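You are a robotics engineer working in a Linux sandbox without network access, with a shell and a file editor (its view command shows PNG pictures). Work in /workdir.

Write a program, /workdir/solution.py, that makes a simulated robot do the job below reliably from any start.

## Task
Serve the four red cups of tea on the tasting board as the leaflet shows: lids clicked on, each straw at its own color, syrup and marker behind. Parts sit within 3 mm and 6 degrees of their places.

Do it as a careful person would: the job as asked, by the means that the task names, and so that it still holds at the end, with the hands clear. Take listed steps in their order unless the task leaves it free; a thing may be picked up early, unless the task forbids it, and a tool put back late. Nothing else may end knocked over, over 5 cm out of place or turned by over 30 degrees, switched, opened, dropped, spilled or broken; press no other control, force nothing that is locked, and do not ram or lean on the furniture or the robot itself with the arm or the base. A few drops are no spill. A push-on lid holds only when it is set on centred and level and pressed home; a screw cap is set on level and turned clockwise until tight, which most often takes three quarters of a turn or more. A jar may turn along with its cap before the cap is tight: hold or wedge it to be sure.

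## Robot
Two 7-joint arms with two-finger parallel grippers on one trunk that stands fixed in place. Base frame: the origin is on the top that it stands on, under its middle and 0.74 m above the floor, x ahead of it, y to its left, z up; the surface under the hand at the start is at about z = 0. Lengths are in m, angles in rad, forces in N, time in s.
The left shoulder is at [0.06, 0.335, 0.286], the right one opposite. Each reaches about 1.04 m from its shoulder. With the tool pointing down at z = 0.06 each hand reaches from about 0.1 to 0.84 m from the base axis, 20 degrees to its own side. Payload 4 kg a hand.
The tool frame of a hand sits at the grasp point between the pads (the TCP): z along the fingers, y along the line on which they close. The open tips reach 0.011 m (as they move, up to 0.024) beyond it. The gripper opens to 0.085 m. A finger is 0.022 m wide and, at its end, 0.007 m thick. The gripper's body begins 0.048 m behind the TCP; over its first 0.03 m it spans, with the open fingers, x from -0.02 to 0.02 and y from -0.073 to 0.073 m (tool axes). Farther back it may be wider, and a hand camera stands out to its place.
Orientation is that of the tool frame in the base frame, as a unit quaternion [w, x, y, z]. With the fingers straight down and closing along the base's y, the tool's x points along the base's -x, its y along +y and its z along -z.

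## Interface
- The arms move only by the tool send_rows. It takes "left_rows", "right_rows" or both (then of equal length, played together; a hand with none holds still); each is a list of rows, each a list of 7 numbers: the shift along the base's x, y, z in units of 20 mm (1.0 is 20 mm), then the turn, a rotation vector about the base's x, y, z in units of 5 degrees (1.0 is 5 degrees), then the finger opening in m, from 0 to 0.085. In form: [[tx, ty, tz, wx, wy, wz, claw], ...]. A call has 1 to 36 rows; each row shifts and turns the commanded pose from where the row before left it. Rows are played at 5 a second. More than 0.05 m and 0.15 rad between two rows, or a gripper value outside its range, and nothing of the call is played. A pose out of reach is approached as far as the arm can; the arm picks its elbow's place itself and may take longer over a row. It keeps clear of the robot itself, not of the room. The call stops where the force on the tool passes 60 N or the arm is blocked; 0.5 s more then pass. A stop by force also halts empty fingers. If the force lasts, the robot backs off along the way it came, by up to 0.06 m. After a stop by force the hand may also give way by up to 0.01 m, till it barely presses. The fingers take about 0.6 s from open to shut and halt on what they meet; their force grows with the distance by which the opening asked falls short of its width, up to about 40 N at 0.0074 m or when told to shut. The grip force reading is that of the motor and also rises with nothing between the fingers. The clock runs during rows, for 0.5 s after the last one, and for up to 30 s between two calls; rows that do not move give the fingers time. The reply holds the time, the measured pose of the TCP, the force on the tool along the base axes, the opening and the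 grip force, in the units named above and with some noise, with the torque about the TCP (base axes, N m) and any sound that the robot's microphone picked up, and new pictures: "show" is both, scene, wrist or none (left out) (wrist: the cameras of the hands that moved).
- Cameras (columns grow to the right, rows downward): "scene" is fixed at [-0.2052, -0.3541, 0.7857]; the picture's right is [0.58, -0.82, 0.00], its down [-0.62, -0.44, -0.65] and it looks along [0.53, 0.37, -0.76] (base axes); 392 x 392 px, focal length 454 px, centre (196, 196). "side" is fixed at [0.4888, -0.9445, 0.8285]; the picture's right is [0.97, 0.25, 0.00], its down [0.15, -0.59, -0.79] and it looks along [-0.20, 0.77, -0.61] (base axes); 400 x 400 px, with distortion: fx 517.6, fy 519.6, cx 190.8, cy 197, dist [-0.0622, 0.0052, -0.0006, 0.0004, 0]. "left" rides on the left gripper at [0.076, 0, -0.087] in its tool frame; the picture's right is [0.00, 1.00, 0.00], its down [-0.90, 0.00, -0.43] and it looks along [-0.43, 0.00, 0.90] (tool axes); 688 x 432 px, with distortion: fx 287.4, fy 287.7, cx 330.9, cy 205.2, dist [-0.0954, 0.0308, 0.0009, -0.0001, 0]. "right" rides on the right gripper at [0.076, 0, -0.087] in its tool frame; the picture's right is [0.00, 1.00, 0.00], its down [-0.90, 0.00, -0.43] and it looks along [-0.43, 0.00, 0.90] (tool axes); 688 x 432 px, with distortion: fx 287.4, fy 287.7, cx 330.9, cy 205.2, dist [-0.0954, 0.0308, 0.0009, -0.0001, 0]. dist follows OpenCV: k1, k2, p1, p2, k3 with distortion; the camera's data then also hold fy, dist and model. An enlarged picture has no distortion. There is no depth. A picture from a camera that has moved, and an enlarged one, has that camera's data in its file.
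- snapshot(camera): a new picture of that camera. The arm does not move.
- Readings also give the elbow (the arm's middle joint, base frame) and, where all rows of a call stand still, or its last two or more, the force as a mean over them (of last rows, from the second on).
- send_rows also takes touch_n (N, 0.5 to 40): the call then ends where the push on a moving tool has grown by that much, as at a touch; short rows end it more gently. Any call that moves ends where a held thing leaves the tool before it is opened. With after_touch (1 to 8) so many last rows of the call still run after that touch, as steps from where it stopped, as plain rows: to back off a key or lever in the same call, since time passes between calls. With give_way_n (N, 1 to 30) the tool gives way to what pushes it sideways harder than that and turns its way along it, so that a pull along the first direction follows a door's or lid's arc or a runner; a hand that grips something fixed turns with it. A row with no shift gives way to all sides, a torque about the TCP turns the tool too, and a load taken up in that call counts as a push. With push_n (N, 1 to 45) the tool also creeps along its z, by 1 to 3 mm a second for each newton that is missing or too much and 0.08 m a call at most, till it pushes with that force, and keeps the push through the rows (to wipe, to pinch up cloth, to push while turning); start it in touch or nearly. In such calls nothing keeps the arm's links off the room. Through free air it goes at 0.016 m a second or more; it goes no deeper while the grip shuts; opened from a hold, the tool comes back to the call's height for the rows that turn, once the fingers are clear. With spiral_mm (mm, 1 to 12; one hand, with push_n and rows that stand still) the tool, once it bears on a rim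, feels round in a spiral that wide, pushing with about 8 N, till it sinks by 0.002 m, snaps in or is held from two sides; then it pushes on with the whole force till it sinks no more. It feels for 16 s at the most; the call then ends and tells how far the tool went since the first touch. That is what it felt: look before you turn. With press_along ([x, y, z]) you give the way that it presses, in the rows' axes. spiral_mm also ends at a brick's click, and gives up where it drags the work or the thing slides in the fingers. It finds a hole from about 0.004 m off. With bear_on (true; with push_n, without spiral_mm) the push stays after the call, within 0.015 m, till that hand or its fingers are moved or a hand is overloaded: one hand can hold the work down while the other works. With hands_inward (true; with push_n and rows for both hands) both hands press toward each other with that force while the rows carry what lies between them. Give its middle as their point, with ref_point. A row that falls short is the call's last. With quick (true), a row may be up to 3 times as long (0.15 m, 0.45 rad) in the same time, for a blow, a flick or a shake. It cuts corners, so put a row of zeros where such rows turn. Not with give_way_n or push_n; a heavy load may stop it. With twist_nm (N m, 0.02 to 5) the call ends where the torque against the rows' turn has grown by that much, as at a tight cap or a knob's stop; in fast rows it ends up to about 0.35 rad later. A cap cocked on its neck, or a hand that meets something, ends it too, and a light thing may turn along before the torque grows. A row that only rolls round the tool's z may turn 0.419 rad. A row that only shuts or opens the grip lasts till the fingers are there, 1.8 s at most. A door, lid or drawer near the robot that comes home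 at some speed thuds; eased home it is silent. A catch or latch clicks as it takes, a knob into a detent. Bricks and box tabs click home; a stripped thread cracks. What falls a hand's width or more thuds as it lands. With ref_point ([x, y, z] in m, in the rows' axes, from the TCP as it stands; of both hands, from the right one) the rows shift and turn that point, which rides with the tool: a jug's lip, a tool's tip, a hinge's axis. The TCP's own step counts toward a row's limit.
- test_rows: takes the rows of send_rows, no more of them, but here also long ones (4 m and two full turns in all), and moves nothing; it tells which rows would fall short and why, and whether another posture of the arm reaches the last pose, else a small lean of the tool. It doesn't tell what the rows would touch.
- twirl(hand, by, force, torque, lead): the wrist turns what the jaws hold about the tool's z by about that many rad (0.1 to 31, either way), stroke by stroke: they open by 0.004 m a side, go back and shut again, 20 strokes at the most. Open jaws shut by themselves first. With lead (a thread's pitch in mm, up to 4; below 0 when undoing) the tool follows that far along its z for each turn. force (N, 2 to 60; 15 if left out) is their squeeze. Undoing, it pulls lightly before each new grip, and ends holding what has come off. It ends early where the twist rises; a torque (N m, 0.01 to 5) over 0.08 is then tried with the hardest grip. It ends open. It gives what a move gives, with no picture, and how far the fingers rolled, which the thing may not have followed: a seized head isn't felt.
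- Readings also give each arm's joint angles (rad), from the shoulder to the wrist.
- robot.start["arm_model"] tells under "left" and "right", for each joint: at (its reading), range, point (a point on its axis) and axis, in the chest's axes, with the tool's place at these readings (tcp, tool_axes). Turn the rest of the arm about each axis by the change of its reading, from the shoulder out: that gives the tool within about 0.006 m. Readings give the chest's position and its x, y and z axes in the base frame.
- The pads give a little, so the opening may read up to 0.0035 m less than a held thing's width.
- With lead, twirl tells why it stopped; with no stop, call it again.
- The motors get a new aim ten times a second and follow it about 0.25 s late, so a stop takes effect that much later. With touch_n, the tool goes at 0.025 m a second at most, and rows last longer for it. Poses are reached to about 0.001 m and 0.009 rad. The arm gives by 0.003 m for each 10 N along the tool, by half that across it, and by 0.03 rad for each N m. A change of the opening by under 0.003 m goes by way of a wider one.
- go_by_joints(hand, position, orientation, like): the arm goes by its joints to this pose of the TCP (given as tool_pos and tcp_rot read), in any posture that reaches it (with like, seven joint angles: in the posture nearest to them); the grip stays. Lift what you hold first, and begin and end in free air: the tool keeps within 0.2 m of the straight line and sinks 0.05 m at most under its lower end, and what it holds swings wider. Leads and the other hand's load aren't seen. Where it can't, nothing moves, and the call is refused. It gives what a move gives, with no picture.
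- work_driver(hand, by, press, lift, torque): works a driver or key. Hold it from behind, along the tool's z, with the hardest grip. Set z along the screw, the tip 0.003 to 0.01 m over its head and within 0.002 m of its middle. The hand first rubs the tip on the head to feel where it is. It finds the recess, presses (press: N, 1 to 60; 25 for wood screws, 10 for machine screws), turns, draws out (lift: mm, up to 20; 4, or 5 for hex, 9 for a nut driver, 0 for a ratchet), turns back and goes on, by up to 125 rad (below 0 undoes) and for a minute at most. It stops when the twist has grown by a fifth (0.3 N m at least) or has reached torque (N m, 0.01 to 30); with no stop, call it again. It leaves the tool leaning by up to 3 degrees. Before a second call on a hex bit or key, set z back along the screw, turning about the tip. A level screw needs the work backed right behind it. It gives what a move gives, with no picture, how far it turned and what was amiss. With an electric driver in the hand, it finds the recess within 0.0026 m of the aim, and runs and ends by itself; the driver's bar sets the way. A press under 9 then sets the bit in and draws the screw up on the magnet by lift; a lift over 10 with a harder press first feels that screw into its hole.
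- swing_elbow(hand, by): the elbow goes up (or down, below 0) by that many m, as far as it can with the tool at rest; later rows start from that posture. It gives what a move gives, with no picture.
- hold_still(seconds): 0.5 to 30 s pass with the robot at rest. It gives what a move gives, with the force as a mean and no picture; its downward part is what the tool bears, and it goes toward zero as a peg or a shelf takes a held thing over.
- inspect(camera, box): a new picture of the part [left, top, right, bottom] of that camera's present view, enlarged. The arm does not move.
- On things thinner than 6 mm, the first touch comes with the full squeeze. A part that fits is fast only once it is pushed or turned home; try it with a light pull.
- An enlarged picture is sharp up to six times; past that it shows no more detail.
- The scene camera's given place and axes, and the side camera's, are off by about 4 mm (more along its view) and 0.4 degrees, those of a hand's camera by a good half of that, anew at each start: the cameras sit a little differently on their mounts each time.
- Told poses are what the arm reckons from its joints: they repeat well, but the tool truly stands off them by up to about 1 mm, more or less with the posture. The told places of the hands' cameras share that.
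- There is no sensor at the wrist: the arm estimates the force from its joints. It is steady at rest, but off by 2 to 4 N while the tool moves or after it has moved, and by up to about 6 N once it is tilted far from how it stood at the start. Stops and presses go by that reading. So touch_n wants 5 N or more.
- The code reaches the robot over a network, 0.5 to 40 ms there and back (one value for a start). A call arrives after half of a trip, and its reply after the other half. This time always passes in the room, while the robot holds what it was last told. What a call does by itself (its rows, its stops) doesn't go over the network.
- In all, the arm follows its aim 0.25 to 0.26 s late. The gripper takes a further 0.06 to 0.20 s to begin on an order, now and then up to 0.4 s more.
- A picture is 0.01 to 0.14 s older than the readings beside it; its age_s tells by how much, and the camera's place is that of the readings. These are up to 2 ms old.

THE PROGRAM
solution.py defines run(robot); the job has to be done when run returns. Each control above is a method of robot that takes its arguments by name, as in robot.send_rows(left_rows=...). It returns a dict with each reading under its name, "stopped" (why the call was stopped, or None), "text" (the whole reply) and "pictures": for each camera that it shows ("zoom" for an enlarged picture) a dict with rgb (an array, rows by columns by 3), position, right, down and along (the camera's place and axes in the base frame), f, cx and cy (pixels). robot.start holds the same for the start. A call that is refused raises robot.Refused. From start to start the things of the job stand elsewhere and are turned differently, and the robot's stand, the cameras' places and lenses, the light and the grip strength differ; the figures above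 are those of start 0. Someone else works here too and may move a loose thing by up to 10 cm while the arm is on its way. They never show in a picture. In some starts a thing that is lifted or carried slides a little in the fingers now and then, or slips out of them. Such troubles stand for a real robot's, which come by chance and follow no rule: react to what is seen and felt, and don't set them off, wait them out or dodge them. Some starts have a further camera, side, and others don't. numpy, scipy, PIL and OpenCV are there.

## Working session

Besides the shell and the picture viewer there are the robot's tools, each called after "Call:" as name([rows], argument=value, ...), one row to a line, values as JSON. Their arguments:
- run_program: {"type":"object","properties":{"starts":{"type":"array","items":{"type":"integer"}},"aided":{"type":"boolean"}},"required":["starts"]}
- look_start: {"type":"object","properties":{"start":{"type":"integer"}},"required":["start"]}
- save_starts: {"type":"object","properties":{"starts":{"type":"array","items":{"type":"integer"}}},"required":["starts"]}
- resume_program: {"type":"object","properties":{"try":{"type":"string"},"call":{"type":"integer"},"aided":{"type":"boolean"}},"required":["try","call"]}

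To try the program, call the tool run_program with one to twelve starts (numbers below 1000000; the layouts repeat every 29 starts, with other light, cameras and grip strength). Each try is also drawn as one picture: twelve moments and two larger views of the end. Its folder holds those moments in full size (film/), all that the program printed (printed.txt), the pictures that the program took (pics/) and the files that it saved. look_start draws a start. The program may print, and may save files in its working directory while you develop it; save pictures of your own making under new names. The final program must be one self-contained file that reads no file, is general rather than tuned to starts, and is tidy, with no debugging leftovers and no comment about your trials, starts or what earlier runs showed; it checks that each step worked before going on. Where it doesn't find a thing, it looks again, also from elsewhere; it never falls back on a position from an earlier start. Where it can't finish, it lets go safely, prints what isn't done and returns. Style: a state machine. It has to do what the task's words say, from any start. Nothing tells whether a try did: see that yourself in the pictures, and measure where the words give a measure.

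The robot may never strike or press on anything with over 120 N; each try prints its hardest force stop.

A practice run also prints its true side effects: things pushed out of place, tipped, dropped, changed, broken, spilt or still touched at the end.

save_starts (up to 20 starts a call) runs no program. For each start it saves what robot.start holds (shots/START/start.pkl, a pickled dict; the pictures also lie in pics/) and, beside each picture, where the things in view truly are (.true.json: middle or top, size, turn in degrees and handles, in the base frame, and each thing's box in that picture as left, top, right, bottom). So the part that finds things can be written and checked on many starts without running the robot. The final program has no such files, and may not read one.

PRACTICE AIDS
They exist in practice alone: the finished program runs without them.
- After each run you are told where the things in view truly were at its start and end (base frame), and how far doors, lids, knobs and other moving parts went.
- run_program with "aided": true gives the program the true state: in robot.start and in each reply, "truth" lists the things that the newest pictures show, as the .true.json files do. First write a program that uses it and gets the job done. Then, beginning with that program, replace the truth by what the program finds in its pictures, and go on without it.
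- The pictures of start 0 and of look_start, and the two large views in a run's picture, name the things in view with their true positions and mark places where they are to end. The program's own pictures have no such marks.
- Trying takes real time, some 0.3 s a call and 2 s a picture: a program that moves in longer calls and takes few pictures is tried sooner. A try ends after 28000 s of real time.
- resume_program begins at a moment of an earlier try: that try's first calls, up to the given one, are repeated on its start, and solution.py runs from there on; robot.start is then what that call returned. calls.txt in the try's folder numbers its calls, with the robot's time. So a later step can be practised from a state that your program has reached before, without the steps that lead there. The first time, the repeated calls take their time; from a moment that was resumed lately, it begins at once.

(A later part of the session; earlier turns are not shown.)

```bash
cd /workdir && cat src/k_job.py
```

```text
# ---------------------------------------------------------------------------------------------
# The state machine
# ---------------------------------------------------------------------------------------------

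MOST_STEPS, MOST_SETBACKS, MOST_SETBACKS_FOR_A_PART = 300, 12, 10


class State(enum.Enum):
    SURVEY = enum.auto()
    CHOOSE = enum.auto()
    APPROACH = enum.auto()
    GRASP = enum.auto()
    CARRY = enum.auto()
    AIM = enum.auto()
    INSERT = enum.auto()
    RELEASE = enum.auto()
    REVIEW = enum.auto()
    FINISH = enum.auto()
    RECOVER = enum.auto()
    SEARCH = enum.auto()
    OFFER = enum.auto()
    TAKE = enum.auto()
    SET_DOWN = enum.auto()
    DONE = enum.auto()


class Job:
    """Each state is a method of the same name that returns the next state."""

    def __init__(self, robot):
        self.robot = robot
        self.arms = [Arm(robot, "right"), Arm(robot, "left")]
        self.scene = Scene()
        self.planner = Planner(self.scene, self.arms)
        self.plan = None            # the move that is under way
        self.hold = None            # the part in the fingers, in tool coordinates
        self.hover_view = None
        self.place_yaw = self.goal = None
        self.setbacks = self.misses = 0

    def run(self):
        state = State.SURVEY
        for step in itertools.count():
            if state is State.DONE:
                return
            if step > MOST_STEPS or self.setbacks > MOST_SETBACKS:
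                state = State.FINISH
            try:
                state = getattr(self, state.name.lower())()
            except (Setback, self.robot.Refused) as setback:
                print(f"{state.name.lower()}: {setback}")
                self.setbacks += 1
                state = State.DONE if state is State.FINISH else State.RECOVER

    # ----- the part in hand -----

    @property
    def held(self):
        """The held part in the base frame."""
        return self.hold and self.hold.carried(self.arm.pos, self.arm.axes)

    @property
    def gripping(self):
        return self.hold and self.arm.width > (self.plan.grip.width + self.plan.grip.squeeze) / 2

    def check_grip(self):
        if not self.gripping:
            raise Setback(f"the {self.plan.part.kind.name} has left the fingers")

    def close_on(self, arm, body, grip):
        """Grip a body and return the hold; the fingers centre it and turn it square to them."""
        arm.grip(grip.squeeze)
        if abs(arm.width - grip.width) > 0.003:
            raise Setback(f"the fingers closed to {arm.width} m on the {self.plan.part.kind.name}")
        hold = body.relative_to(arm.pos, arm.axes)
        height, axes = gripped_height(hold), Pose(UP, 0.0, slant(hold)).axes.T
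        return Body(PINCHED_CUP if body.shape is CUP else body.shape,
                    hold.at(height) * (1, 0, 1) - height * axes[:, 2], axes)

    def see_held(self):
        """Measure how the part sits in the fingers."""
        arm, held = self.arm, self.held
        view = arm.look(held, 0.012)
        pivot = held.at(gripped_height(self.hold) + 0.004)
        kept, slid = (fit(held, [view], freedoms(shift, turn, arm.axes), pivot) for shift, turn in (
            ((0.0004, 0.0004, 0.0004), (0.004, 0.004, 0)), ((0.002, 0.0004, 0.004), (0.004, 0.08, 0))))
        seen = slid if slid.support > kept.support + 0.04 else kept
        if seen.support < 0.3:
            raise Setback(f"the {self.plan.part.kind.name} can't be made out in the fingers")
        self.hold = seen.body.relative_to(arm.pos, arm.axes)

    # ----- moving and looking -----

    def tool_points(self):
        if self.hold is None:
            return hand_points(self.arm.opening)
        return np.concatenate([hand_points(self.plan.grip.width), self.hold.surface()])

    def obstacles(self):
        return [TABLE, *self.scene.obstacles(*([self.plan.part] if self.hold else []))]

    def raised_clear(self, pose):
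        """The pose, raised till the hand and what it holds are clear of everything."""
        points, obstacles = self.tool_points(), self.obstacles()
        while clearance(pose.carry(points), obstacles) < 0.02 and pose.pos[2] < 0.4:
            pose = pose.moved(0.005 * UP)
        return pose

    def rise(self):
        pose = self.arm.pose
        self.arm.shift(max(self.raised_clear(pose).pos[2] - pose.pos[2], 0.02) * UP)

    def follow_route(self, goals):
        """Go to the first of the goals that a route leads to, and return it."""
        arm = self.arm
        if arm.askew:
            arm.unwind(MEETING_POINT)
        for goal in goals:
            if legs := self.planner.route(arm, goal, self.tool_points(), self.obstacles()):
                arm.go(legs, 0.6 if self.hold else 1.0)
                return goal
        return None

    def travel(self, goals):
        """The same, with a second try from a better posture."""
        goals = list(itertools.islice(goals, 6))
        reached = self.follow_route(goals)
        if not reached:
            if self.hold:
                self.arm.read(self.robot.swing_elbow(hand=self.arm.side, by=0.3))
            else:
                self.park(self.arm)
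            reached = self.follow_route(goals)
        if not reached:
            raise Setback(f"the {self.arm.side} arm has no way there")
        return reached

    def park(self, arm):
        """Take an empty hand to its side."""
        self.arm = arm
        there = np.linalg.norm(arm.pos - arm.rest.pos) < 0.07 or (
            not arm.askew and self.follow_route([arm.rest]))
        if not there or abs(arm.joints[2]) > 0.6:
            arm.unwind(arm.rest.pos)

    def use(self, arm):
        """Work with this arm from now on; the other one waits at its side."""
        self.park(self.planner.other(arm))
        self.arm = arm
        if arm.wound_up:
            self.park(arm)

    def use_arm_for(self, point):
        self.use(min(self.arms, key=lambda arm: abs(apart(point, arm.shoulder) - 0.4)
                     + 0.12 * (arm is not self.arm)))

    def view_from(self, point, height, yaw):
        if not self.hold:
            self.arm.opening = FULLY_OPEN
        self.travel(self.planner.vantages(self.arm, point, height, yaw))
        return self.arm.look()

    def views_round(self, point, height, body=None):
        """Pictures of a point from above and from three sides, as far as the hand gets there."""
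        self.use_arm_for(point)
        self.arm.opening, views = FULLY_OPEN, []
        for turn, aside in ((0.0, 0.4), (1.0, 0.0), (2.0, 0.4), (4.0, 0.4)):
            yaw = self.arm.sign * turn
            vantages = self.planner.vantages(self.arm, point - aside * height * level(yaw), height, yaw)
            if self.follow_route(itertools.islice(vantages, 4)):
                views.append(self.arm.look(body, 0.03))
        return views

    def find_board(self):
        """Look for the board from above till it shows; returns the views."""
        views = []
        spots = [np.array([0.28, y, 0.0]) for y in (-0.15, 0.1, -0.4)]
        for spot in ([self.scene.board.foot] if self.scene.board else []) + spots:
            views.append(self.view_from(spot, 0.45, 0.0))
            if self.scene.track_board(views[-1:], self.held):
                return views
        raise Setback("the board is nowhere to be seen")

    def see_part(self, views, leeway):
        """Refit the planned part.  If it isn't there, it is lost from now on."""
        part = self.plan.part
        seen = self.scene.sight(part, views, leeway)
        if seen.support > 0.35:
            part.body = seen.body
        else:
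            part.setbacks[self.arm] += 1
            self.scene.lose(part)
        return seen.support > 0.35

    def see_seated(self, seat, views):
        """Check a seated part; if the views leave doubt, find the board anew and look all round."""
        if self.scene.shows_seated(seat, views):
            return True
        self.find_board()
        body = seat.part.body
        if self.scene.shows_seated(seat, self.views_round(body.middle, 0.27, body)):
            return True
        self.scene.lose(seat.part)
        return False

    # ----- the states of the plain course -----

    def survey(self):
        """Calibrate both cameras on the board and find every part."""
        views = []
        for arm in self.arms:
            self.use(arm)
            if self.scene.board is None:
                views += self.find_board()
            rings, side = self.scene.board.foot, np.array([0.0, arm.sign, 0.0])
            views.append(self.view_from(rings + 0.2 * side + (0.08, 0, 0), 0.44, 0.0))
            close = [self.view_from(rings + shift * side + (ahead, 0, 0), 0.31, arm.sign * yaw)
                     for ahead, shift, yaw in ((0.06, 0.05, 0.0), (0.0, 0.02, 1.57), (-0.03, 0.07, 3.0))]
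            if not (self.scene.calibrate(arm, close) and self.scene.track_board(close)):
                self.scene.board = None
                raise Setback("the views of the board don't agree")
            views += close
        more = [(rings + (ahead, aside, 0), yaw) for yaw in (0.0, 1.57)
                for ahead, aside in ((0.17, -0.2), (-0.05, -0.3), (-0.05, 0.25), (0.17, 0.1))]
        while missing := self.scene.take_stock(views):
            if not more:
                print("not found:", ", ".join(kind.name for kind in missing))
                break
            spot, yaw = more.pop(0)
            self.use_arm_for(spot)
            views.append(self.view_from(spot, 0.33, self.arm.sign * yaw))
        return State.CHOOSE

    def choose(self):
        """Take up the first step of the leaflet that is not done."""
        if self.scene.lost:
            return State.SEARCH
        for kind in LEAFLET_ORDER:
            seats = [seat for seat in self.scene.seats if seat.kind is kind and not seat.part
                     and (not seat.below or seat.below.part)]
            parts = [part for part in self.scene.free_parts(kind)
                     if sum(part.setbacks.values()) < MOST_SETBACKS_FOR_A_PART]
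            self.plan = seats and parts and self.planner.next_plan(seats, parts, self.arm)
            if self.plan:
                self.use(self.plan.arm)
                return State.APPROACH
        return State.REVIEW

    def approach(self):
        """Hover over the part and look at it."""
        plan, arm, part = self.plan, self.arm, self.plan.part
        arm.opening, hovers = plan.grip.opening, {}
        for cost, yaw in self.planner.pick_yaws(arm, part, plan.hold, plan.grip)[:6]:
            if cost < math.inf:
                pose = pose_gripping(plan.hold, part.body, yaw)
                lift = part.block.top + 0.025 - pose.carry(plan.grip.points)[:, 2].min()
                hovers[self.raised_clear(pose.moved(lift * UP))] = yaw
        self.plan = plan._replace(yaw=hovers[self.travel(hovers)])
        self.hover_view = arm.look(part.body, 0.016)
        if not self.see_part([self.hover_view], 0.004):
            return State.SEARCH
        if part.kind is STRAWS and not self.scene.check_colour(part, self.hover_view):
            return State.CHOOSE
        return State.GRASP

    def grasp(self):
        """Go down round the part, look once more, grip it and lift it."""
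        plan, arm, part = self.plan, self.arm, self.plan.part
        goal = plan.pick_pose()
        arm.settle(goal.lifted_to(arm.pos[2]), tolerance=0.0008)
        if arm.feel((goal.pos[2] + 0.001 - arm.pos[2]) * UP) and arm.pos[2] > goal.pos[2] + 0.002:
            raise Setback(f"the fingers met something on their way round the {part.kind.name}")
        arm.ease_off()
        view = arm.look(part.body)
        if not (self.see_part([view], 0.001) and self.see_part([self.hover_view, view], 0.001)):
            return State.SEARCH
        arm.settle(plan.pick_pose(), tolerance=0.0006)
        if plan.hands_over and plan.grip.width < 0.01:
            arm.feel(-0.003 * UP, 0.001)
            arm.ease_off()
        self.hold, self.misses = self.close_on(arm, part.body, plan.grip), 0
        if plan.hands_over and part.kind is STRAWS and gripped_height(self.hold) > STRAW.height / 2:
            self.hold = self.hold.flipped()
        if part.astray and (aside := self.planner.way_out(part, self.held)).any():
            arm.feel(aside + 0.002 * UP, 0.003)
        arm.shift(0.035 * UP, 0.008)
        return State.OFFER if plan.hands_over else State.CARRY

    def carry(self):
        """Bring the part to where the camera sees both it and its place."""
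        (_, arm, part, seat, _, grip, _), stands = self.plan, {}
        foot = self.scene.target(seat).foot + (seat.kind.entry + 0.025) * UP
        for cost, yaw in self.planner.place_yaws(arm, seat, part, self.hold, grip)[:6]:
            if cost < math.inf:
                pose = self.raised_clear(pose_holding(self.hold, foot, yaw))
                for _ in range(4):
                    pose = self.raised_clear(pose.moved(LOOK_AHEAD / 4 * level(yaw)))
                stands[pose] = yaw
        if not stands:
            return State.SET_DOWN
        self.place_yaw = stands[self.travel(stands)]
        self.check_grip()
        return State.AIM

    def aim(self):
        """Measure the part in the fingers and its place, with one camera from one pose."""
        seat, scene, arm = self.plan.seat, self.scene, self.arm
        self.see_held()
        if abs(slant(self.hold) - arm.pose.pitch) > 0.1:
            return State.CARRY
        target = scene.target(seat)
        stack = [seat.below.part] if seat.below else []
        seen = fit(target, [arm.look(target)], freedoms((0.002, 0.002, 0.0007)),
                   blockers=[*scene.blockers(self.plan.part, *stack), self.held])
        if seen.support < 0.35:
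            self.find_board()
            raise Setback(f"the place for {seat.name} was not where it had been")
        self.goal = seen.body.foot
        return State.INSERT

    def insert(self):
        """Line the part up, lower it till it touches, and press a lid home."""
        seat, kind, arm = self.plan.seat, self.plan.seat.kind, self.arm
        over = pose_holding(self.hold, self.goal + (kind.entry + 0.006) * UP, self.place_yaw)
        arm.go([arm.line(arm.pose, over.lifted_to(arm.pos[2]))], 0.5)
        if arm.feel((over.pos[2] - arm.pos[2]) * UP):
            raise Setback(f"{seat.name} met something on its way down")
        arm.settle(over, self.hold.foot)
        arm.feel((self.goal[2] + kind.home - 0.005 - self.held.foot[2]) * UP, 0.003)
        self.check_grip()
        short = self.held.foot[2] - self.goal[2] - kind.home
        if short > 0.003 + (kind.entry - kind.home) / 4:
            raise Setback(f"{seat.name} stopped {short:.4f} m short")
        if kind is LIDS and not arm.press_till_click():
            raise Setback(f"{seat.name} did not click")
        return State.RELEASE

    def release(self):
        """Let go, draw back and see how the part sits."""
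        seat, part, arm = self.plan.seat, self.plan.part, self.arm
        arm.ease_off()
        arm.grip(self.plan.grip.opening)
        part.body = Body(part.kind.shape, self.goal + part.kind.home * UP)
        seat.part, self.hold, self.plan = part, None, None
        self.rise()
        return State.CHOOSE if self.see_seated(seat, [arm.look(part.body)]) else State.SEARCH

    def review(self):
        """Look over the board once more; a straw in its place vouches for its lid and cup."""
        seats = [seat for seat in self.scene.seats if seat.part and seat.kind not in (CUPS, LIDS)]
        views = self.views_round(self.scene.board.foot, 0.33) if seats else []
        return State.FINISH if all(self.see_seated(seat, views) for seat in seats) else State.SEARCH

    def finish(self):
        """Say what is not done, let go and take the hands away."""
        for seat in self.scene.seats:
            if not seat.part:
                print(f"not done: {seat.name}")
        if not self.scene.seats:
            print("not done: anything")
        if self.gripping:
            self.set_down()
        self.hold = None
        self.rise()
        self.use(self.arm)
        self.park(self.arm)
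        return State.DONE

    # ----- the states that put things right -----

    def recover(self):
        """Get clear after a setback, then try again with or without the part in hand."""
        plan = self.plan
        if not self.scene.seats:
            return State.SURVEY
        if not plan:
            return State.CHOOSE
        plan.part.setbacks[plan.arm] += 1
        if self.gripping:
            self.misses += 1
            self.rise()
            return State.SET_DOWN if self.misses > 3 else State.OFFER if plan.hands_over else State.CARRY
        if not self.hold:
            plan.part.failed_picks.append(plan.pick_pose())
        plan.part.body, self.hold = self.held or plan.part.body, None
        self.arm.grip(plan.grip.opening)
        self.scene.lose(plan.part)
        return State.SEARCH

    def search(self):
        """Look for a lost part round where it was last, then farther off."""
        scene, part, self.plan = self.scene, self.scene.lost[0], None
        last = at_height(part.body.middle, 0.03)
        self.rise()
        for centre in [last, *(last + 0.18 * level(angle) for angle in YAWS[::6])]:
            views = self.views_round(centre, 0.3)
            scene.track_board(views)
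            if any(scene.confirm(part, guess, self.views_round(guess.middle, 0.25, guess))
                   for guess in scene.guesses(part, views, centre)):
                break
        else:
            print(f"a {part.kind.name} is nowhere to be seen")
        scene.lost.remove(part)
        return State.CHOOSE

    def offer(self):
        """Hold out a part that was picked up lying, with its top toward the other hand."""
        arm = self.arm
        for pose in self.planner.offers(arm, self.hold):
            if self.follow_route([replace(pose, pitch=0.0)]) and arm.go_by_joints(pose, arm.joints):
                self.check_grip()
                return State.TAKE
        raise Setback(f"the {arm.side} hand can't hold out the {self.plan.part.kind.name}")

    def take(self):
        """Let the other hand take the offered part by its top."""
        giver, taker, grip = self.arm, self.planner.other(self.arm), self.plan.part.kind.grip
        hold, opening = self.reach_for(taker), self.plan.grip.opening
        try:
            body = self.held
            pivot = body.at(gripped_height(self.hold))
            for distance, shift, turn in ((0.05, 0.003, 0.07), (0.0, 0.001, 0.01)):
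                frame = frame_gripping(hold, body)
                if taker.feel(frame.pos + distance * body.axes[:, 2] - taker.pos):
                    raise Setback("the hands met")
                seen = fit(body, [taker.look(body, 0.008 + 3 * shift)],
                           freedoms((shift, 0.0002, shift), (0.003, turn, 0.003), giver.axes), pivot)
                if seen.support < 0.3:
                    raise Setback(f"the offered {self.plan.part.kind.name} can't be made out")
                body = seen.body
                frame = frame_gripping(hold, body)
                taker.settle(Frame(frame.pos + distance * body.axes[:, 2], frame.axes), tolerance=0.0006)
            self.hold, self.arm = self.close_on(taker, body, grip), taker
            self.plan = self.plan._replace(arm=taker, hold=hold, grip=grip)
        finally:
            empty = self.planner.other(self.arm)
            empty.grip(opening if empty is giver else grip.opening)
            empty.shift(-0.09 * empty.axes[:, 2])
            empty.unwind(empty.rest.pos)
            self.arm.unwind(MEETING_POINT)
        return State.CARRY

    def reach_for(self, taker):
        """Bring a hand before the offered part; returns the hold in which it is to take it."""
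        offered, holds = self.held, self.planner.taking_holds(self.plan, self.held)
        taker.grip(self.plan.part.kind.grip.opening)
        for hold in holds[:6]:
            frame = frame_gripping(hold, offered)
            if taker.go_by_joints(Frame(frame.pos + 0.1 * offered.axes[:, 2], frame.axes),
                                  like=[0.2, 0.3, 0.0, 1.6, 0.0, 1.4, 0.0]):
                return hold
        raise Setback(f"the {taker.side} hand can't reach the offered part")

    def set_down(self):
        """Put the part on a free spot of the table near its place, to be picked up anew."""
        arm, part = self.arm, self.plan.part
        hovers = self.planner.free_spots(self.plan, self.hold)
        self.follow_route(map(self.raised_clear, itertools.islice(hovers, 12)))
        arm.feel(-(arm.pose.carry(self.tool_points())[:, 2].min() + 0.004) * UP, 0.008)
        arm.ease_off()
        part.body, self.hold = replace(self.held, shape=part.kind.shape), None
        arm.grip(self.plan.grip.opening)
        self.scene.lose(part)
        return State.SEARCH


def run(robot):
    Job(robot).run()
```

```bash
cd /workdir && cat src/g_scene.py
```

```text
# ---------------------------------------------------------------------------------------------
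# What is known about the table
# ---------------------------------------------------------------------------------------------

@dataclass(frozen=True, eq=False)
class Kind:
    """How a kind of part is found, gripped and seated.  Heights are those of its foot."""
    name: str
    shape: Shape
    likeness: Callable
    grips: tuple                # by its top, the usual one first
    rest: float                 # where it waits
    entry: float                # above the foot of its target as the two meet
    home: float                 # above the foot of its target when it is seated
    marks: Callable = None      # how it is found when it has fallen over
    lying_grip: Grip = None

    @property
    def grip(self):
        return self.grips[0]

    @property
    def stands_alone(self):
        return self.rest != STICK_IN_HOLDER

    def hold(self, grip, slant, height=None, depth=0.0):
        """The part in tool coordinates; it stands upright when the hand's pitch is this slant."""
        skew = math.remainder(slant, math.pi / 2)
        inward, axes = Pose(UP, 0.0, skew).axes[2], Pose(UP, 0.0, slant).axes.T
        off_centre = np.clip(PAD_HALF_WIDTH * math.sin(skew), -0.005, 0.005)
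        corner_drop = (PAD_HALF_WIDTH - abs(off_centre)) * abs(math.sin(skew))
        gripped = (-off_centre, 0, tip_reach(grip.width)) + (depth - corner_drop) * inward
        return Body(self.shape, gripped - (height or grip.heights[0]) * axes[:, 2], axes)


SEATING_PITCHES = (0.0, 0.15, 0.3, 0.42, 0.52)
ALL_PITCHES = (*SEATING_PITCHES, -0.42, -0.55)      # leaning back, a hand reaches close to its stand
LYING_PITCHES = (-0.25, 0.0, 0.25, 0.45)

CUPS = Kind(
    "cup", CUP, cup_likeness, rest=CUP_IN_RACK, entry=0.0, home=-0.0125,
    grips=(Grip(0.062, 0.047, 0.044, ALL_PITCHES, (0.032,)),))
LIDS = Kind(
    "lid", LID, lid_likeness, rest=0.0, entry=0.047, home=0.042, marks=lid_marks,
    grips=(Grip(0.066, 0.054, 0.047, ALL_PITCHES, (0.002,)),
           Grip(0.024, 0.0134, 0.007, (0.0,), (0.0085,))),
    lying_grip=Grip(0.063, 0.054, 0.047, LYING_PITCHES, (0.0045,), (0.006, 0.003)))
STRAWS = Kind(
    "straw", STRAW, straw_likeness, rest=STICK_IN_HOLDER, entry=0.013, home=-0.038, marks=straw_marks,
    grips=(Grip(0.018, 0.006, 0.001, SEATING_PITCHES, (0.0705,)),),
    lying_grip=Grip(0.012, 0.006, 0.001, LYING_PITCHES, tuple(np.linspace(0.009, 0.086, 12)),
                    (0.007, 0.003)))
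SYRUP = Kind(
    "syrup bottle", BOTTLE, bottle_likeness, rest=0.0, entry=0.0, home=-0.018, marks=bottle_marks,
    grips=(Grip(0.042, 0.028, 0.021, ALL_PITCHES, (0.04,)),),
    lying_grip=Grip(0.037, 0.028, 0.021, LYING_PITCHES, (0.01, 0.02), (0.009, 0.005)))
MARKERS = Kind(
    "marker", MARKER, marker_likeness, rest=STICK_IN_HOLDER, entry=0.0, home=-0.022, marks=marker_marks,
    grips=(Grip(0.035, 0.0216, 0.015, SEATING_PITCHES, (0.08,)),),
    lying_grip=Grip(0.014, 0.008, 0.002, LYING_PITCHES, tuple(np.linspace(0.008, 0.062, 7)),
                    (0.006, 0.003)))
LEAFLET_ORDER = (CUPS, LIDS, STRAWS, SYRUP, MARKERS)


@dataclass(eq=False)
class Part:
    """A loose part.  It fits the seats with the same label."""
    kind: Kind
    body: Body
    label: object = None
    astray: bool = False
    setbacks: collections.Counter = field(default_factory=collections.Counter)
    failed_picks: list = field(default_factory=list)

    @property
    def fallen(self):
        return self.body.lean > 0.09

    @property
    def block(self):
        points = self.body.surface()
        radius = np.linalg.norm((points - self.body.middle)[:, :2], axis=1).max()
        return Block(self.body.middle, points[:, 2].max(), max(radius, 0.004))


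@dataclass(eq=False)
class Seat:
    """A place for a part: in a hole of the board, or on the part in the seat below."""
    name: str
    kind: Kind
    label: object = None
    hole: Body = None
    below: "Seat" = None
    part: Part = None


class Clutter:
    """Other people's things: places that look coloured from every side."""
    top = 0.16

    def __init__(self, views, known):
        cells = PLAN[::3, ::3].astype(float)
        filled = np.ones(cells.shape[:2], bool)
        for block in known:
            filled &= block.distance(cells.reshape(-1, 3)).reshape(filled.shape) > 0.015
        points = [np.array([[0.0, 0.0, -1.0]])]
        for z in np.arange(0.012, self.top, 0.015):
            seen = plain = 0
            for view in views:
                pixels = view.lens.project(cells + z * UP)
                shown = sample(view.clear, pixels) > 0.99
                seen, plain = seen + shown, plain + shown * (sample(view.hsv[..., 1], pixels) < 0.27)
            filled &= (seen > 1) & (plain < 0.2 * seen)
            points.append(cells[ndimage.binary_opening(filled)] + z * UP)
        self.tree = spatial.cKDTree(np.concatenate(points))

    def distance(self, points):
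        return self.tree.query(points, distance_upper_bound=0.05)[0] - 0.005

    def could_touch(self, point, reach):
        return self.tree.query(point)[0] < reach + 0.1


@dataclass
class Leaflets:
    """The room that the leaflets may take up; they lean back from a line along the rack."""
    front: np.ndarray
    back: np.ndarray
    top = 0.27

    def ahead(self, points):
        return (self.front - points) @ self.back + 0.7 * points[:, 2]

    def behind(self, body):
        """They can't be where this body stands."""
        depth = np.max(-self.ahead(body.surface())) + 0.004
        return replace(self, front=self.front + max(depth, 0) * self.back)

    def distance(self, points):
        return np.maximum(np.maximum(0.82 * self.ahead(points), points[:, 2] - self.top), 0)

    def could_touch(self, point, reach):
        return self.distance(point[None])[0] < reach


@dataclass
class Walls:
    """Walls may stand anywhere beyond these limits."""
    right: float
    left: float
    back: float
    top = math.inf

    def distance(self, points):
        return np.min([points[:, 1] - self.right, self.left - points[:, 1], self.back - points[:, 0]], 0)

    def could_touch(self, point, reach):
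        return self.distance(point[None])[0] < reach


def row_block(bodies, top, half_size):
    """The stand of a row of parts."""
    feet = np.array([body.foot for body in bodies])
    along = np.linalg.svd(feet - feet.mean(0))[2][0]
    return Block(feet.mean(0), top, 0.0, half_size, math.remainder(bearing(along) + math.pi / 2, math.pi))


class Scene:
    """The board, the parts and what stands round them."""

    def __init__(self):
        self.board = self.leaflets = self.clutter = None
        self.stands, self.parts, self.lost, self.seats = [], [], [], []

    @property
    def board_block(self):
        return Block(self.board.carry(np.array([0.026, 0.0, 0.0])), BOARD_TOP, 0.0, (0.07, 0.155),
                     bearing(self.board.axes[:, 0]))

    def blocks(self, *without):
        return [*self.stands, *(part.block for part in self.parts if part not in without),
                *([self.board_block] if self.board else [])]

    def obstacles(self, *without):
        if self.clutter is None:
            return [replace(TABLE, top=0.14)]
        leaflets = self.leaflets
        for part in without:
            leaflets = leaflets.behind(part.body)
        sides = [part.body.middle[1] + margin for part in self.parts + self.lost
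                 for margin in (-0.14, 0.14)]
        walls = Walls(min(-0.7, *sides), max(0.7, *sides), leaflets.front[0] + 0.22)
        return [*self.blocks(*without), self.clutter, leaflets, walls]

    def blockers(self, *without):
        """Whatever may hide an edge from a camera."""
        return [*self.blocks(*self.parts), *(p.body for p in self.parts if p not in without)]

    def target(self, seat):
        """What the seat's part goes onto or into."""
        if seat.below:
            return seat.below.part.body
        return seat.hole.carried(self.board.foot, self.board.axes)

    def free_parts(self, kind):
        seated = [seat.part for seat in self.seats]
        return [part for part in self.parts if part.kind is kind and part not in seated]

    def lose(self, part):
        """Strike a part off the stock and its seat, to be searched for."""
        if part not in self.lost:
            self.parts.remove(part)
            self.lost.append(part)
        for seat in self.seats:
            if seat.part is part:
                seat.part = None

    def riders(self, board):
        """Where the seated parts would be with the board at this place."""
        return {seat.part: seat.part.body.relative_to(self.board.foot, self.board.axes)
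                .carried(board.foot, board.axes) for seat in self.seats if seat.part}

    def fit_board(self, guess, views, held):
        return fit(guess, views, freedoms((0.002, 0.002, 0.0007), (0, 0, 0.012)),
                   blockers=[*self.riders(guess).values(), *([held] if held else [])])

    def track_board(self, views, held=None):
        """Find the board, first where it was.  What is on it moves along.  False if not seen."""
        for guess in itertools.chain([self.board] if self.board else [], self.board_guesses(views)):
            seen = self.fit_board(guess, views, held)
            if seen.support > 0.5:
                board = replace(seen.body, foot=at_height(seen.body.foot, BOARD_TOP))
                for part, body in self.riders(board).items():
                    part.body = body
                self.board = board
                return True
        return False

    @staticmethod
    def board_guesses(views):
        """The likeliest places for a row of four rings."""
        scores = combined(ring_likeness, views, BOARD_TOP)[..., 0]
        spots, rings = np.c_[RING_SPOTS, np.zeros(4)], peaks(scores, 10, 0.1)
        guesses = [Body(BOARD, at_height(ring - axes @ spot, BOARD_TOP), axes)
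                   for axes in turned(np.outer(np.arange(-0.9, 0.9, 0.02), UP))
                   for ring in rings for spot in spots]
        yield from sorted(guesses, key=lambda guess: -np.sqrt(ndimage.map_coordinates(
            scores, ((guess.carry(spots) - PLAN[0, 0]) / CELL)[:, :2].T, order=1).clip(0)).sum())[:2]

    def calibrate(self, arm, views):
        """Find how the camera sits on the hand from views of the board."""
        edges = []
        for view in views:
            seen = fit(self.board, [view], freedoms((0.003, 0.003, 0.002), (0.004, 0.004, 0.01)))
            if seen.support > 0.7:
                edges.append(Edges(seen.body, view))
                edges[-1].snap(0.0006)
        if len(edges) < 2:
            return False
        scales = np.r_[0.0015, 0.0015, 0.002, [0.004] * 3, 0.005, 0.005, 0.0004, 0.001, 0.001, 0.02,
                       [0.00025] * 3 * len(edges)]

        def misses(parameters):
            fix, twist, slack = np.split(parameters * scales, [6, 12])
            return np.concatenate([
                e.misses(self.board.moved(twist + np.r_[shift, 0, 0, 0], self.board.foot),
                         e.view.told_lens.corrected(fix))
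                for e, shift in zip(edges, slack.reshape(-1, 3))])

        parameters = solve(misses, np.zeros(len(scales)))
        arm.camera_fix = (parameters * scales)[:6]
        return np.abs(parameters[12:]).max() < 5

    def sight(self, part, views, leeway, hidden=()):
        """Fit a part near where it is thought to be, in the nearest three of the views."""
        body, blockers = part.body, [*self.blockers(part), *hidden]
        views = sorted((view for view in views if view.shows(body.middle[None]).all() or len(views) < 4),
                       key=lambda view: np.linalg.norm(view.lens.origin - body.middle))[:3]
        tilt = freedoms((0, 0, 0), (0.02, 0.02, 0) if part.body.lean > 0.04 else (0, 0, 0), body.axes)
        return fit(body, views, np.r_[freedoms((leeway, leeway, 0.0007)), tilt], body.middle, blockers)

    def shows_seated(self, seat, views):
        """Whether the views show a part upright and at the right height where it was seated."""
        part = seat.part
        seen = fit(part.body, views, freedoms((0.0015, 0.0015, 0.001), (0.03, 0.03, 0)),
                   blockers=self.blockers(part))
        seated = (seen.support > 0.5 and seen.body.lean < 0.1
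                  and np.abs(seen.body.foot - part.body.foot).max() < 0.004)
        if seated:
            part.body = seen.body
        return seated

    def check_colour(self, straw, view):
        """Whether a close view bears out a straw's label; if not, two straws swap labels."""
        colours = colours_at([view], np.linspace(straw.body.at(0.03), straw.body.at(0.09), 12))
        label, seen = straw.label, max(colours, key=colours.get)
        if colours[seen] < colours[label] + 0.2:
            return True
        for other in self.free_parts(STRAWS):
            if other.label == seen:
                other.label = label
        straw.label = seen
        return False

    def standing(self, kind, views, count, z, near=None):
        """Parts of a kind that stand upright at this height, the clearest first.

        Yellow straws come last, since a green one blurs with the wood into yellow.
        """
        scores = combined(kind.likeness, views, z, kind.shape.height)
        if near is not None:
            scores[np.linalg.norm(PLAN - at_height(near, 0.0), axis=2) > 0.26] = 0
        found = []
        for channel, label in enumerate(HUES if kind is STRAWS else [None]):
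            layer, fits = scores[..., channel], []
            known = [part.body.foot for part in self.parts + found if part.kind is kind]
            spots = [spot for spot in peaks(layer, count + 8, 0.1)
                     if all(apart(spot, foot) > 0.02 for foot in known)]
            for spot in spots[:count + 3]:
                part = Part(kind, Body(kind.shape, at_height(spot, z)), label)
                holder = [Block(spot, z + 0.021, 0.02)] if z == STICK_IN_HOLDER else []
                part.body, support = self.sight(part, views, 0.004, holder)
                if (support > 0.33 and layer[cell_of(spot)] > 0.4 * layer.max()
                        and (kind is not SYRUP or bottle_paint(views, part.body) > 0.3)):
                    fits.append((support + layer[cell_of(spot)], part))
            found += [part for _, part in sorted(fits, key=lambda pair: -pair[0])[:count]]
        return found

    def sightings(self, part, views, centre, reach, hints):
        """Fits for a lost part near the centre, the clearest first and one for each place.

        They start from the hints and, if the part can fall over, from a sweep of all attitudes.
        """
        kind, bodies = part.kind, list(hints)
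        sweep = kind.marks and Sweep(kind.shape, views, [
            kind.marks(view, view.pixels_per_metre(centre) / 1000, part.label) for view in views])
        if sweep:
            bodies += sweep.best(sweep.seeds(centre, reach, self.blocks()), 6)
        if kind is LIDS:
            bodies += [body.flipped() for body in bodies]
        fits = [fit(body, views, freedoms((0.001, 0.001, 0.002), (0.03, 0.03, 0), body.axes),
                    body.middle, self.blockers()) for body in bodies]
        if sweep:
            fits = [Fit(body, support * min(sweep.paint_on(body) / 0.4, 1)) for body, support in fits]
        places = [other.body.middle for other in self.parts if other.kind is kind]
        solids = [TABLE, self.board_block, *(other.body for other in self.parts)]
        for seen in sorted(fits, key=lambda seen: -seen.support):
            if (all(np.linalg.norm(seen.body.middle - place) > 0.015 for place in places)
                    and not any(solid.contains(seen.body.middle) for solid in solids)):
                places.append(seen.body.middle)
                yield seen

    def guesses(self, part, views, centre):
        """Where a lost part seems to stand or lie."""
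        heights = () if part.kind is STRAWS else {part.kind.rest, 0.0, 0.035}
        hints = [new.body for z in heights for new in self.standing(part.kind, views, 2, z, centre)]
        fits = list(self.sightings(part, views, centre, 0.2, hints)) if views else []
        return [seen.body for seen in fits[:3] if seen.support > 0.25]

    def confirm(self, part, guess, views):
        """Take a lost part back into stock if close views show it near the guess."""
        seen = len(views) > 1 and next(self.sightings(part, views, guess.middle, 0.05, [guess]), None)
        if not seen or seen.support < 0.45:
            return False
        part.body, part.astray = seen.body, True
        if part.kind is STRAWS and part.body.lean > math.pi / 2:
            part.body = part.body.flipped()
        if part.body.lean < 0.04:
            part.body = Body(part.kind.shape, part.body.middle - part.kind.shape.height / 2 * UP)
        self.parts.append(part)
        return True

    def take_stock(self, views):
        """Find all parts and their surroundings.  Returns the kinds of which some are missing."""
        self.parts = []
        found = {kind: self.standing(kind, views, count, kind.rest)
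                 for kind, count in ((CUPS, 4), (LIDS, 4), (SYRUP, 1), (MARKERS, 1))}
        found[STRAWS] = [part for marker in found[MARKERS]
                         for part in self.standing(STRAWS, views, 1, STRAWS.rest, marker.body.foot)]
        missing = [kind for kind in LEAFLET_ORDER
                   if len(found[kind]) < (1 if kind in (SYRUP, MARKERS) else 4)]
        self.parts = [part for kind in LEAFLET_ORDER for part in found[kind]]
        if CUPS in missing or STRAWS in missing:
            return missing
        for index, cup in enumerate(sorted(found[CUPS], key=lambda part: -part.body.foot[1])):
            cup.label = index
        rack = row_block([part.body for part in found[CUPS]], 0.038, (0.044, 0.16))
        holder = row_block([part.body for part in found[STRAWS] + found[MARKERS]], 0.028, (0.023, 0.09))
        self.stands = [rack, holder]
        self.leaflets = Leaflets(rack.centre + 0.045 * level(rack.yaw), level(rack.yaw))
        self.clutter = Clutter(views, self.blocks())
        self.lay_out_seats(views)
        return missing

    def lay_out_seats(self, views):
        def hole(shape, spot):
            return Body(shape, np.array([*spot, 0.0]))

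        self.seats = [Seat("the syrup bottle", SYRUP, hole=hole(BIG_HOLE, BIG_HOLE_SPOT)),
                      Seat("the marker", MARKERS, hole=hole(SMALL_HOLE, SMALL_HOLE_SPOT))]
        paint = np.array([0.024 * level(angle) for angle in np.arange(0, math.tau, 0.3)])
        rings = [colours_at(views, self.board.carry(paint + (*spot, 0.0))) for spot in RING_SPOTS]
        colours = max(itertools.permutations(HUES),
                      key=lambda order: sum(ring[colour] for ring, colour in zip(rings, order)))
        for index, (spot, colour) in enumerate(zip(RING_SPOTS, colours)):
            cup = Seat(f"the cup at {colour}", CUPS, index, hole=hole(RING, spot))
            lid = Seat(f"the lid at {colour}", LIDS, below=cup)
            self.seats += [cup, lid, Seat(f"the {colour} straw", STRAWS, colour, below=lid)]
```

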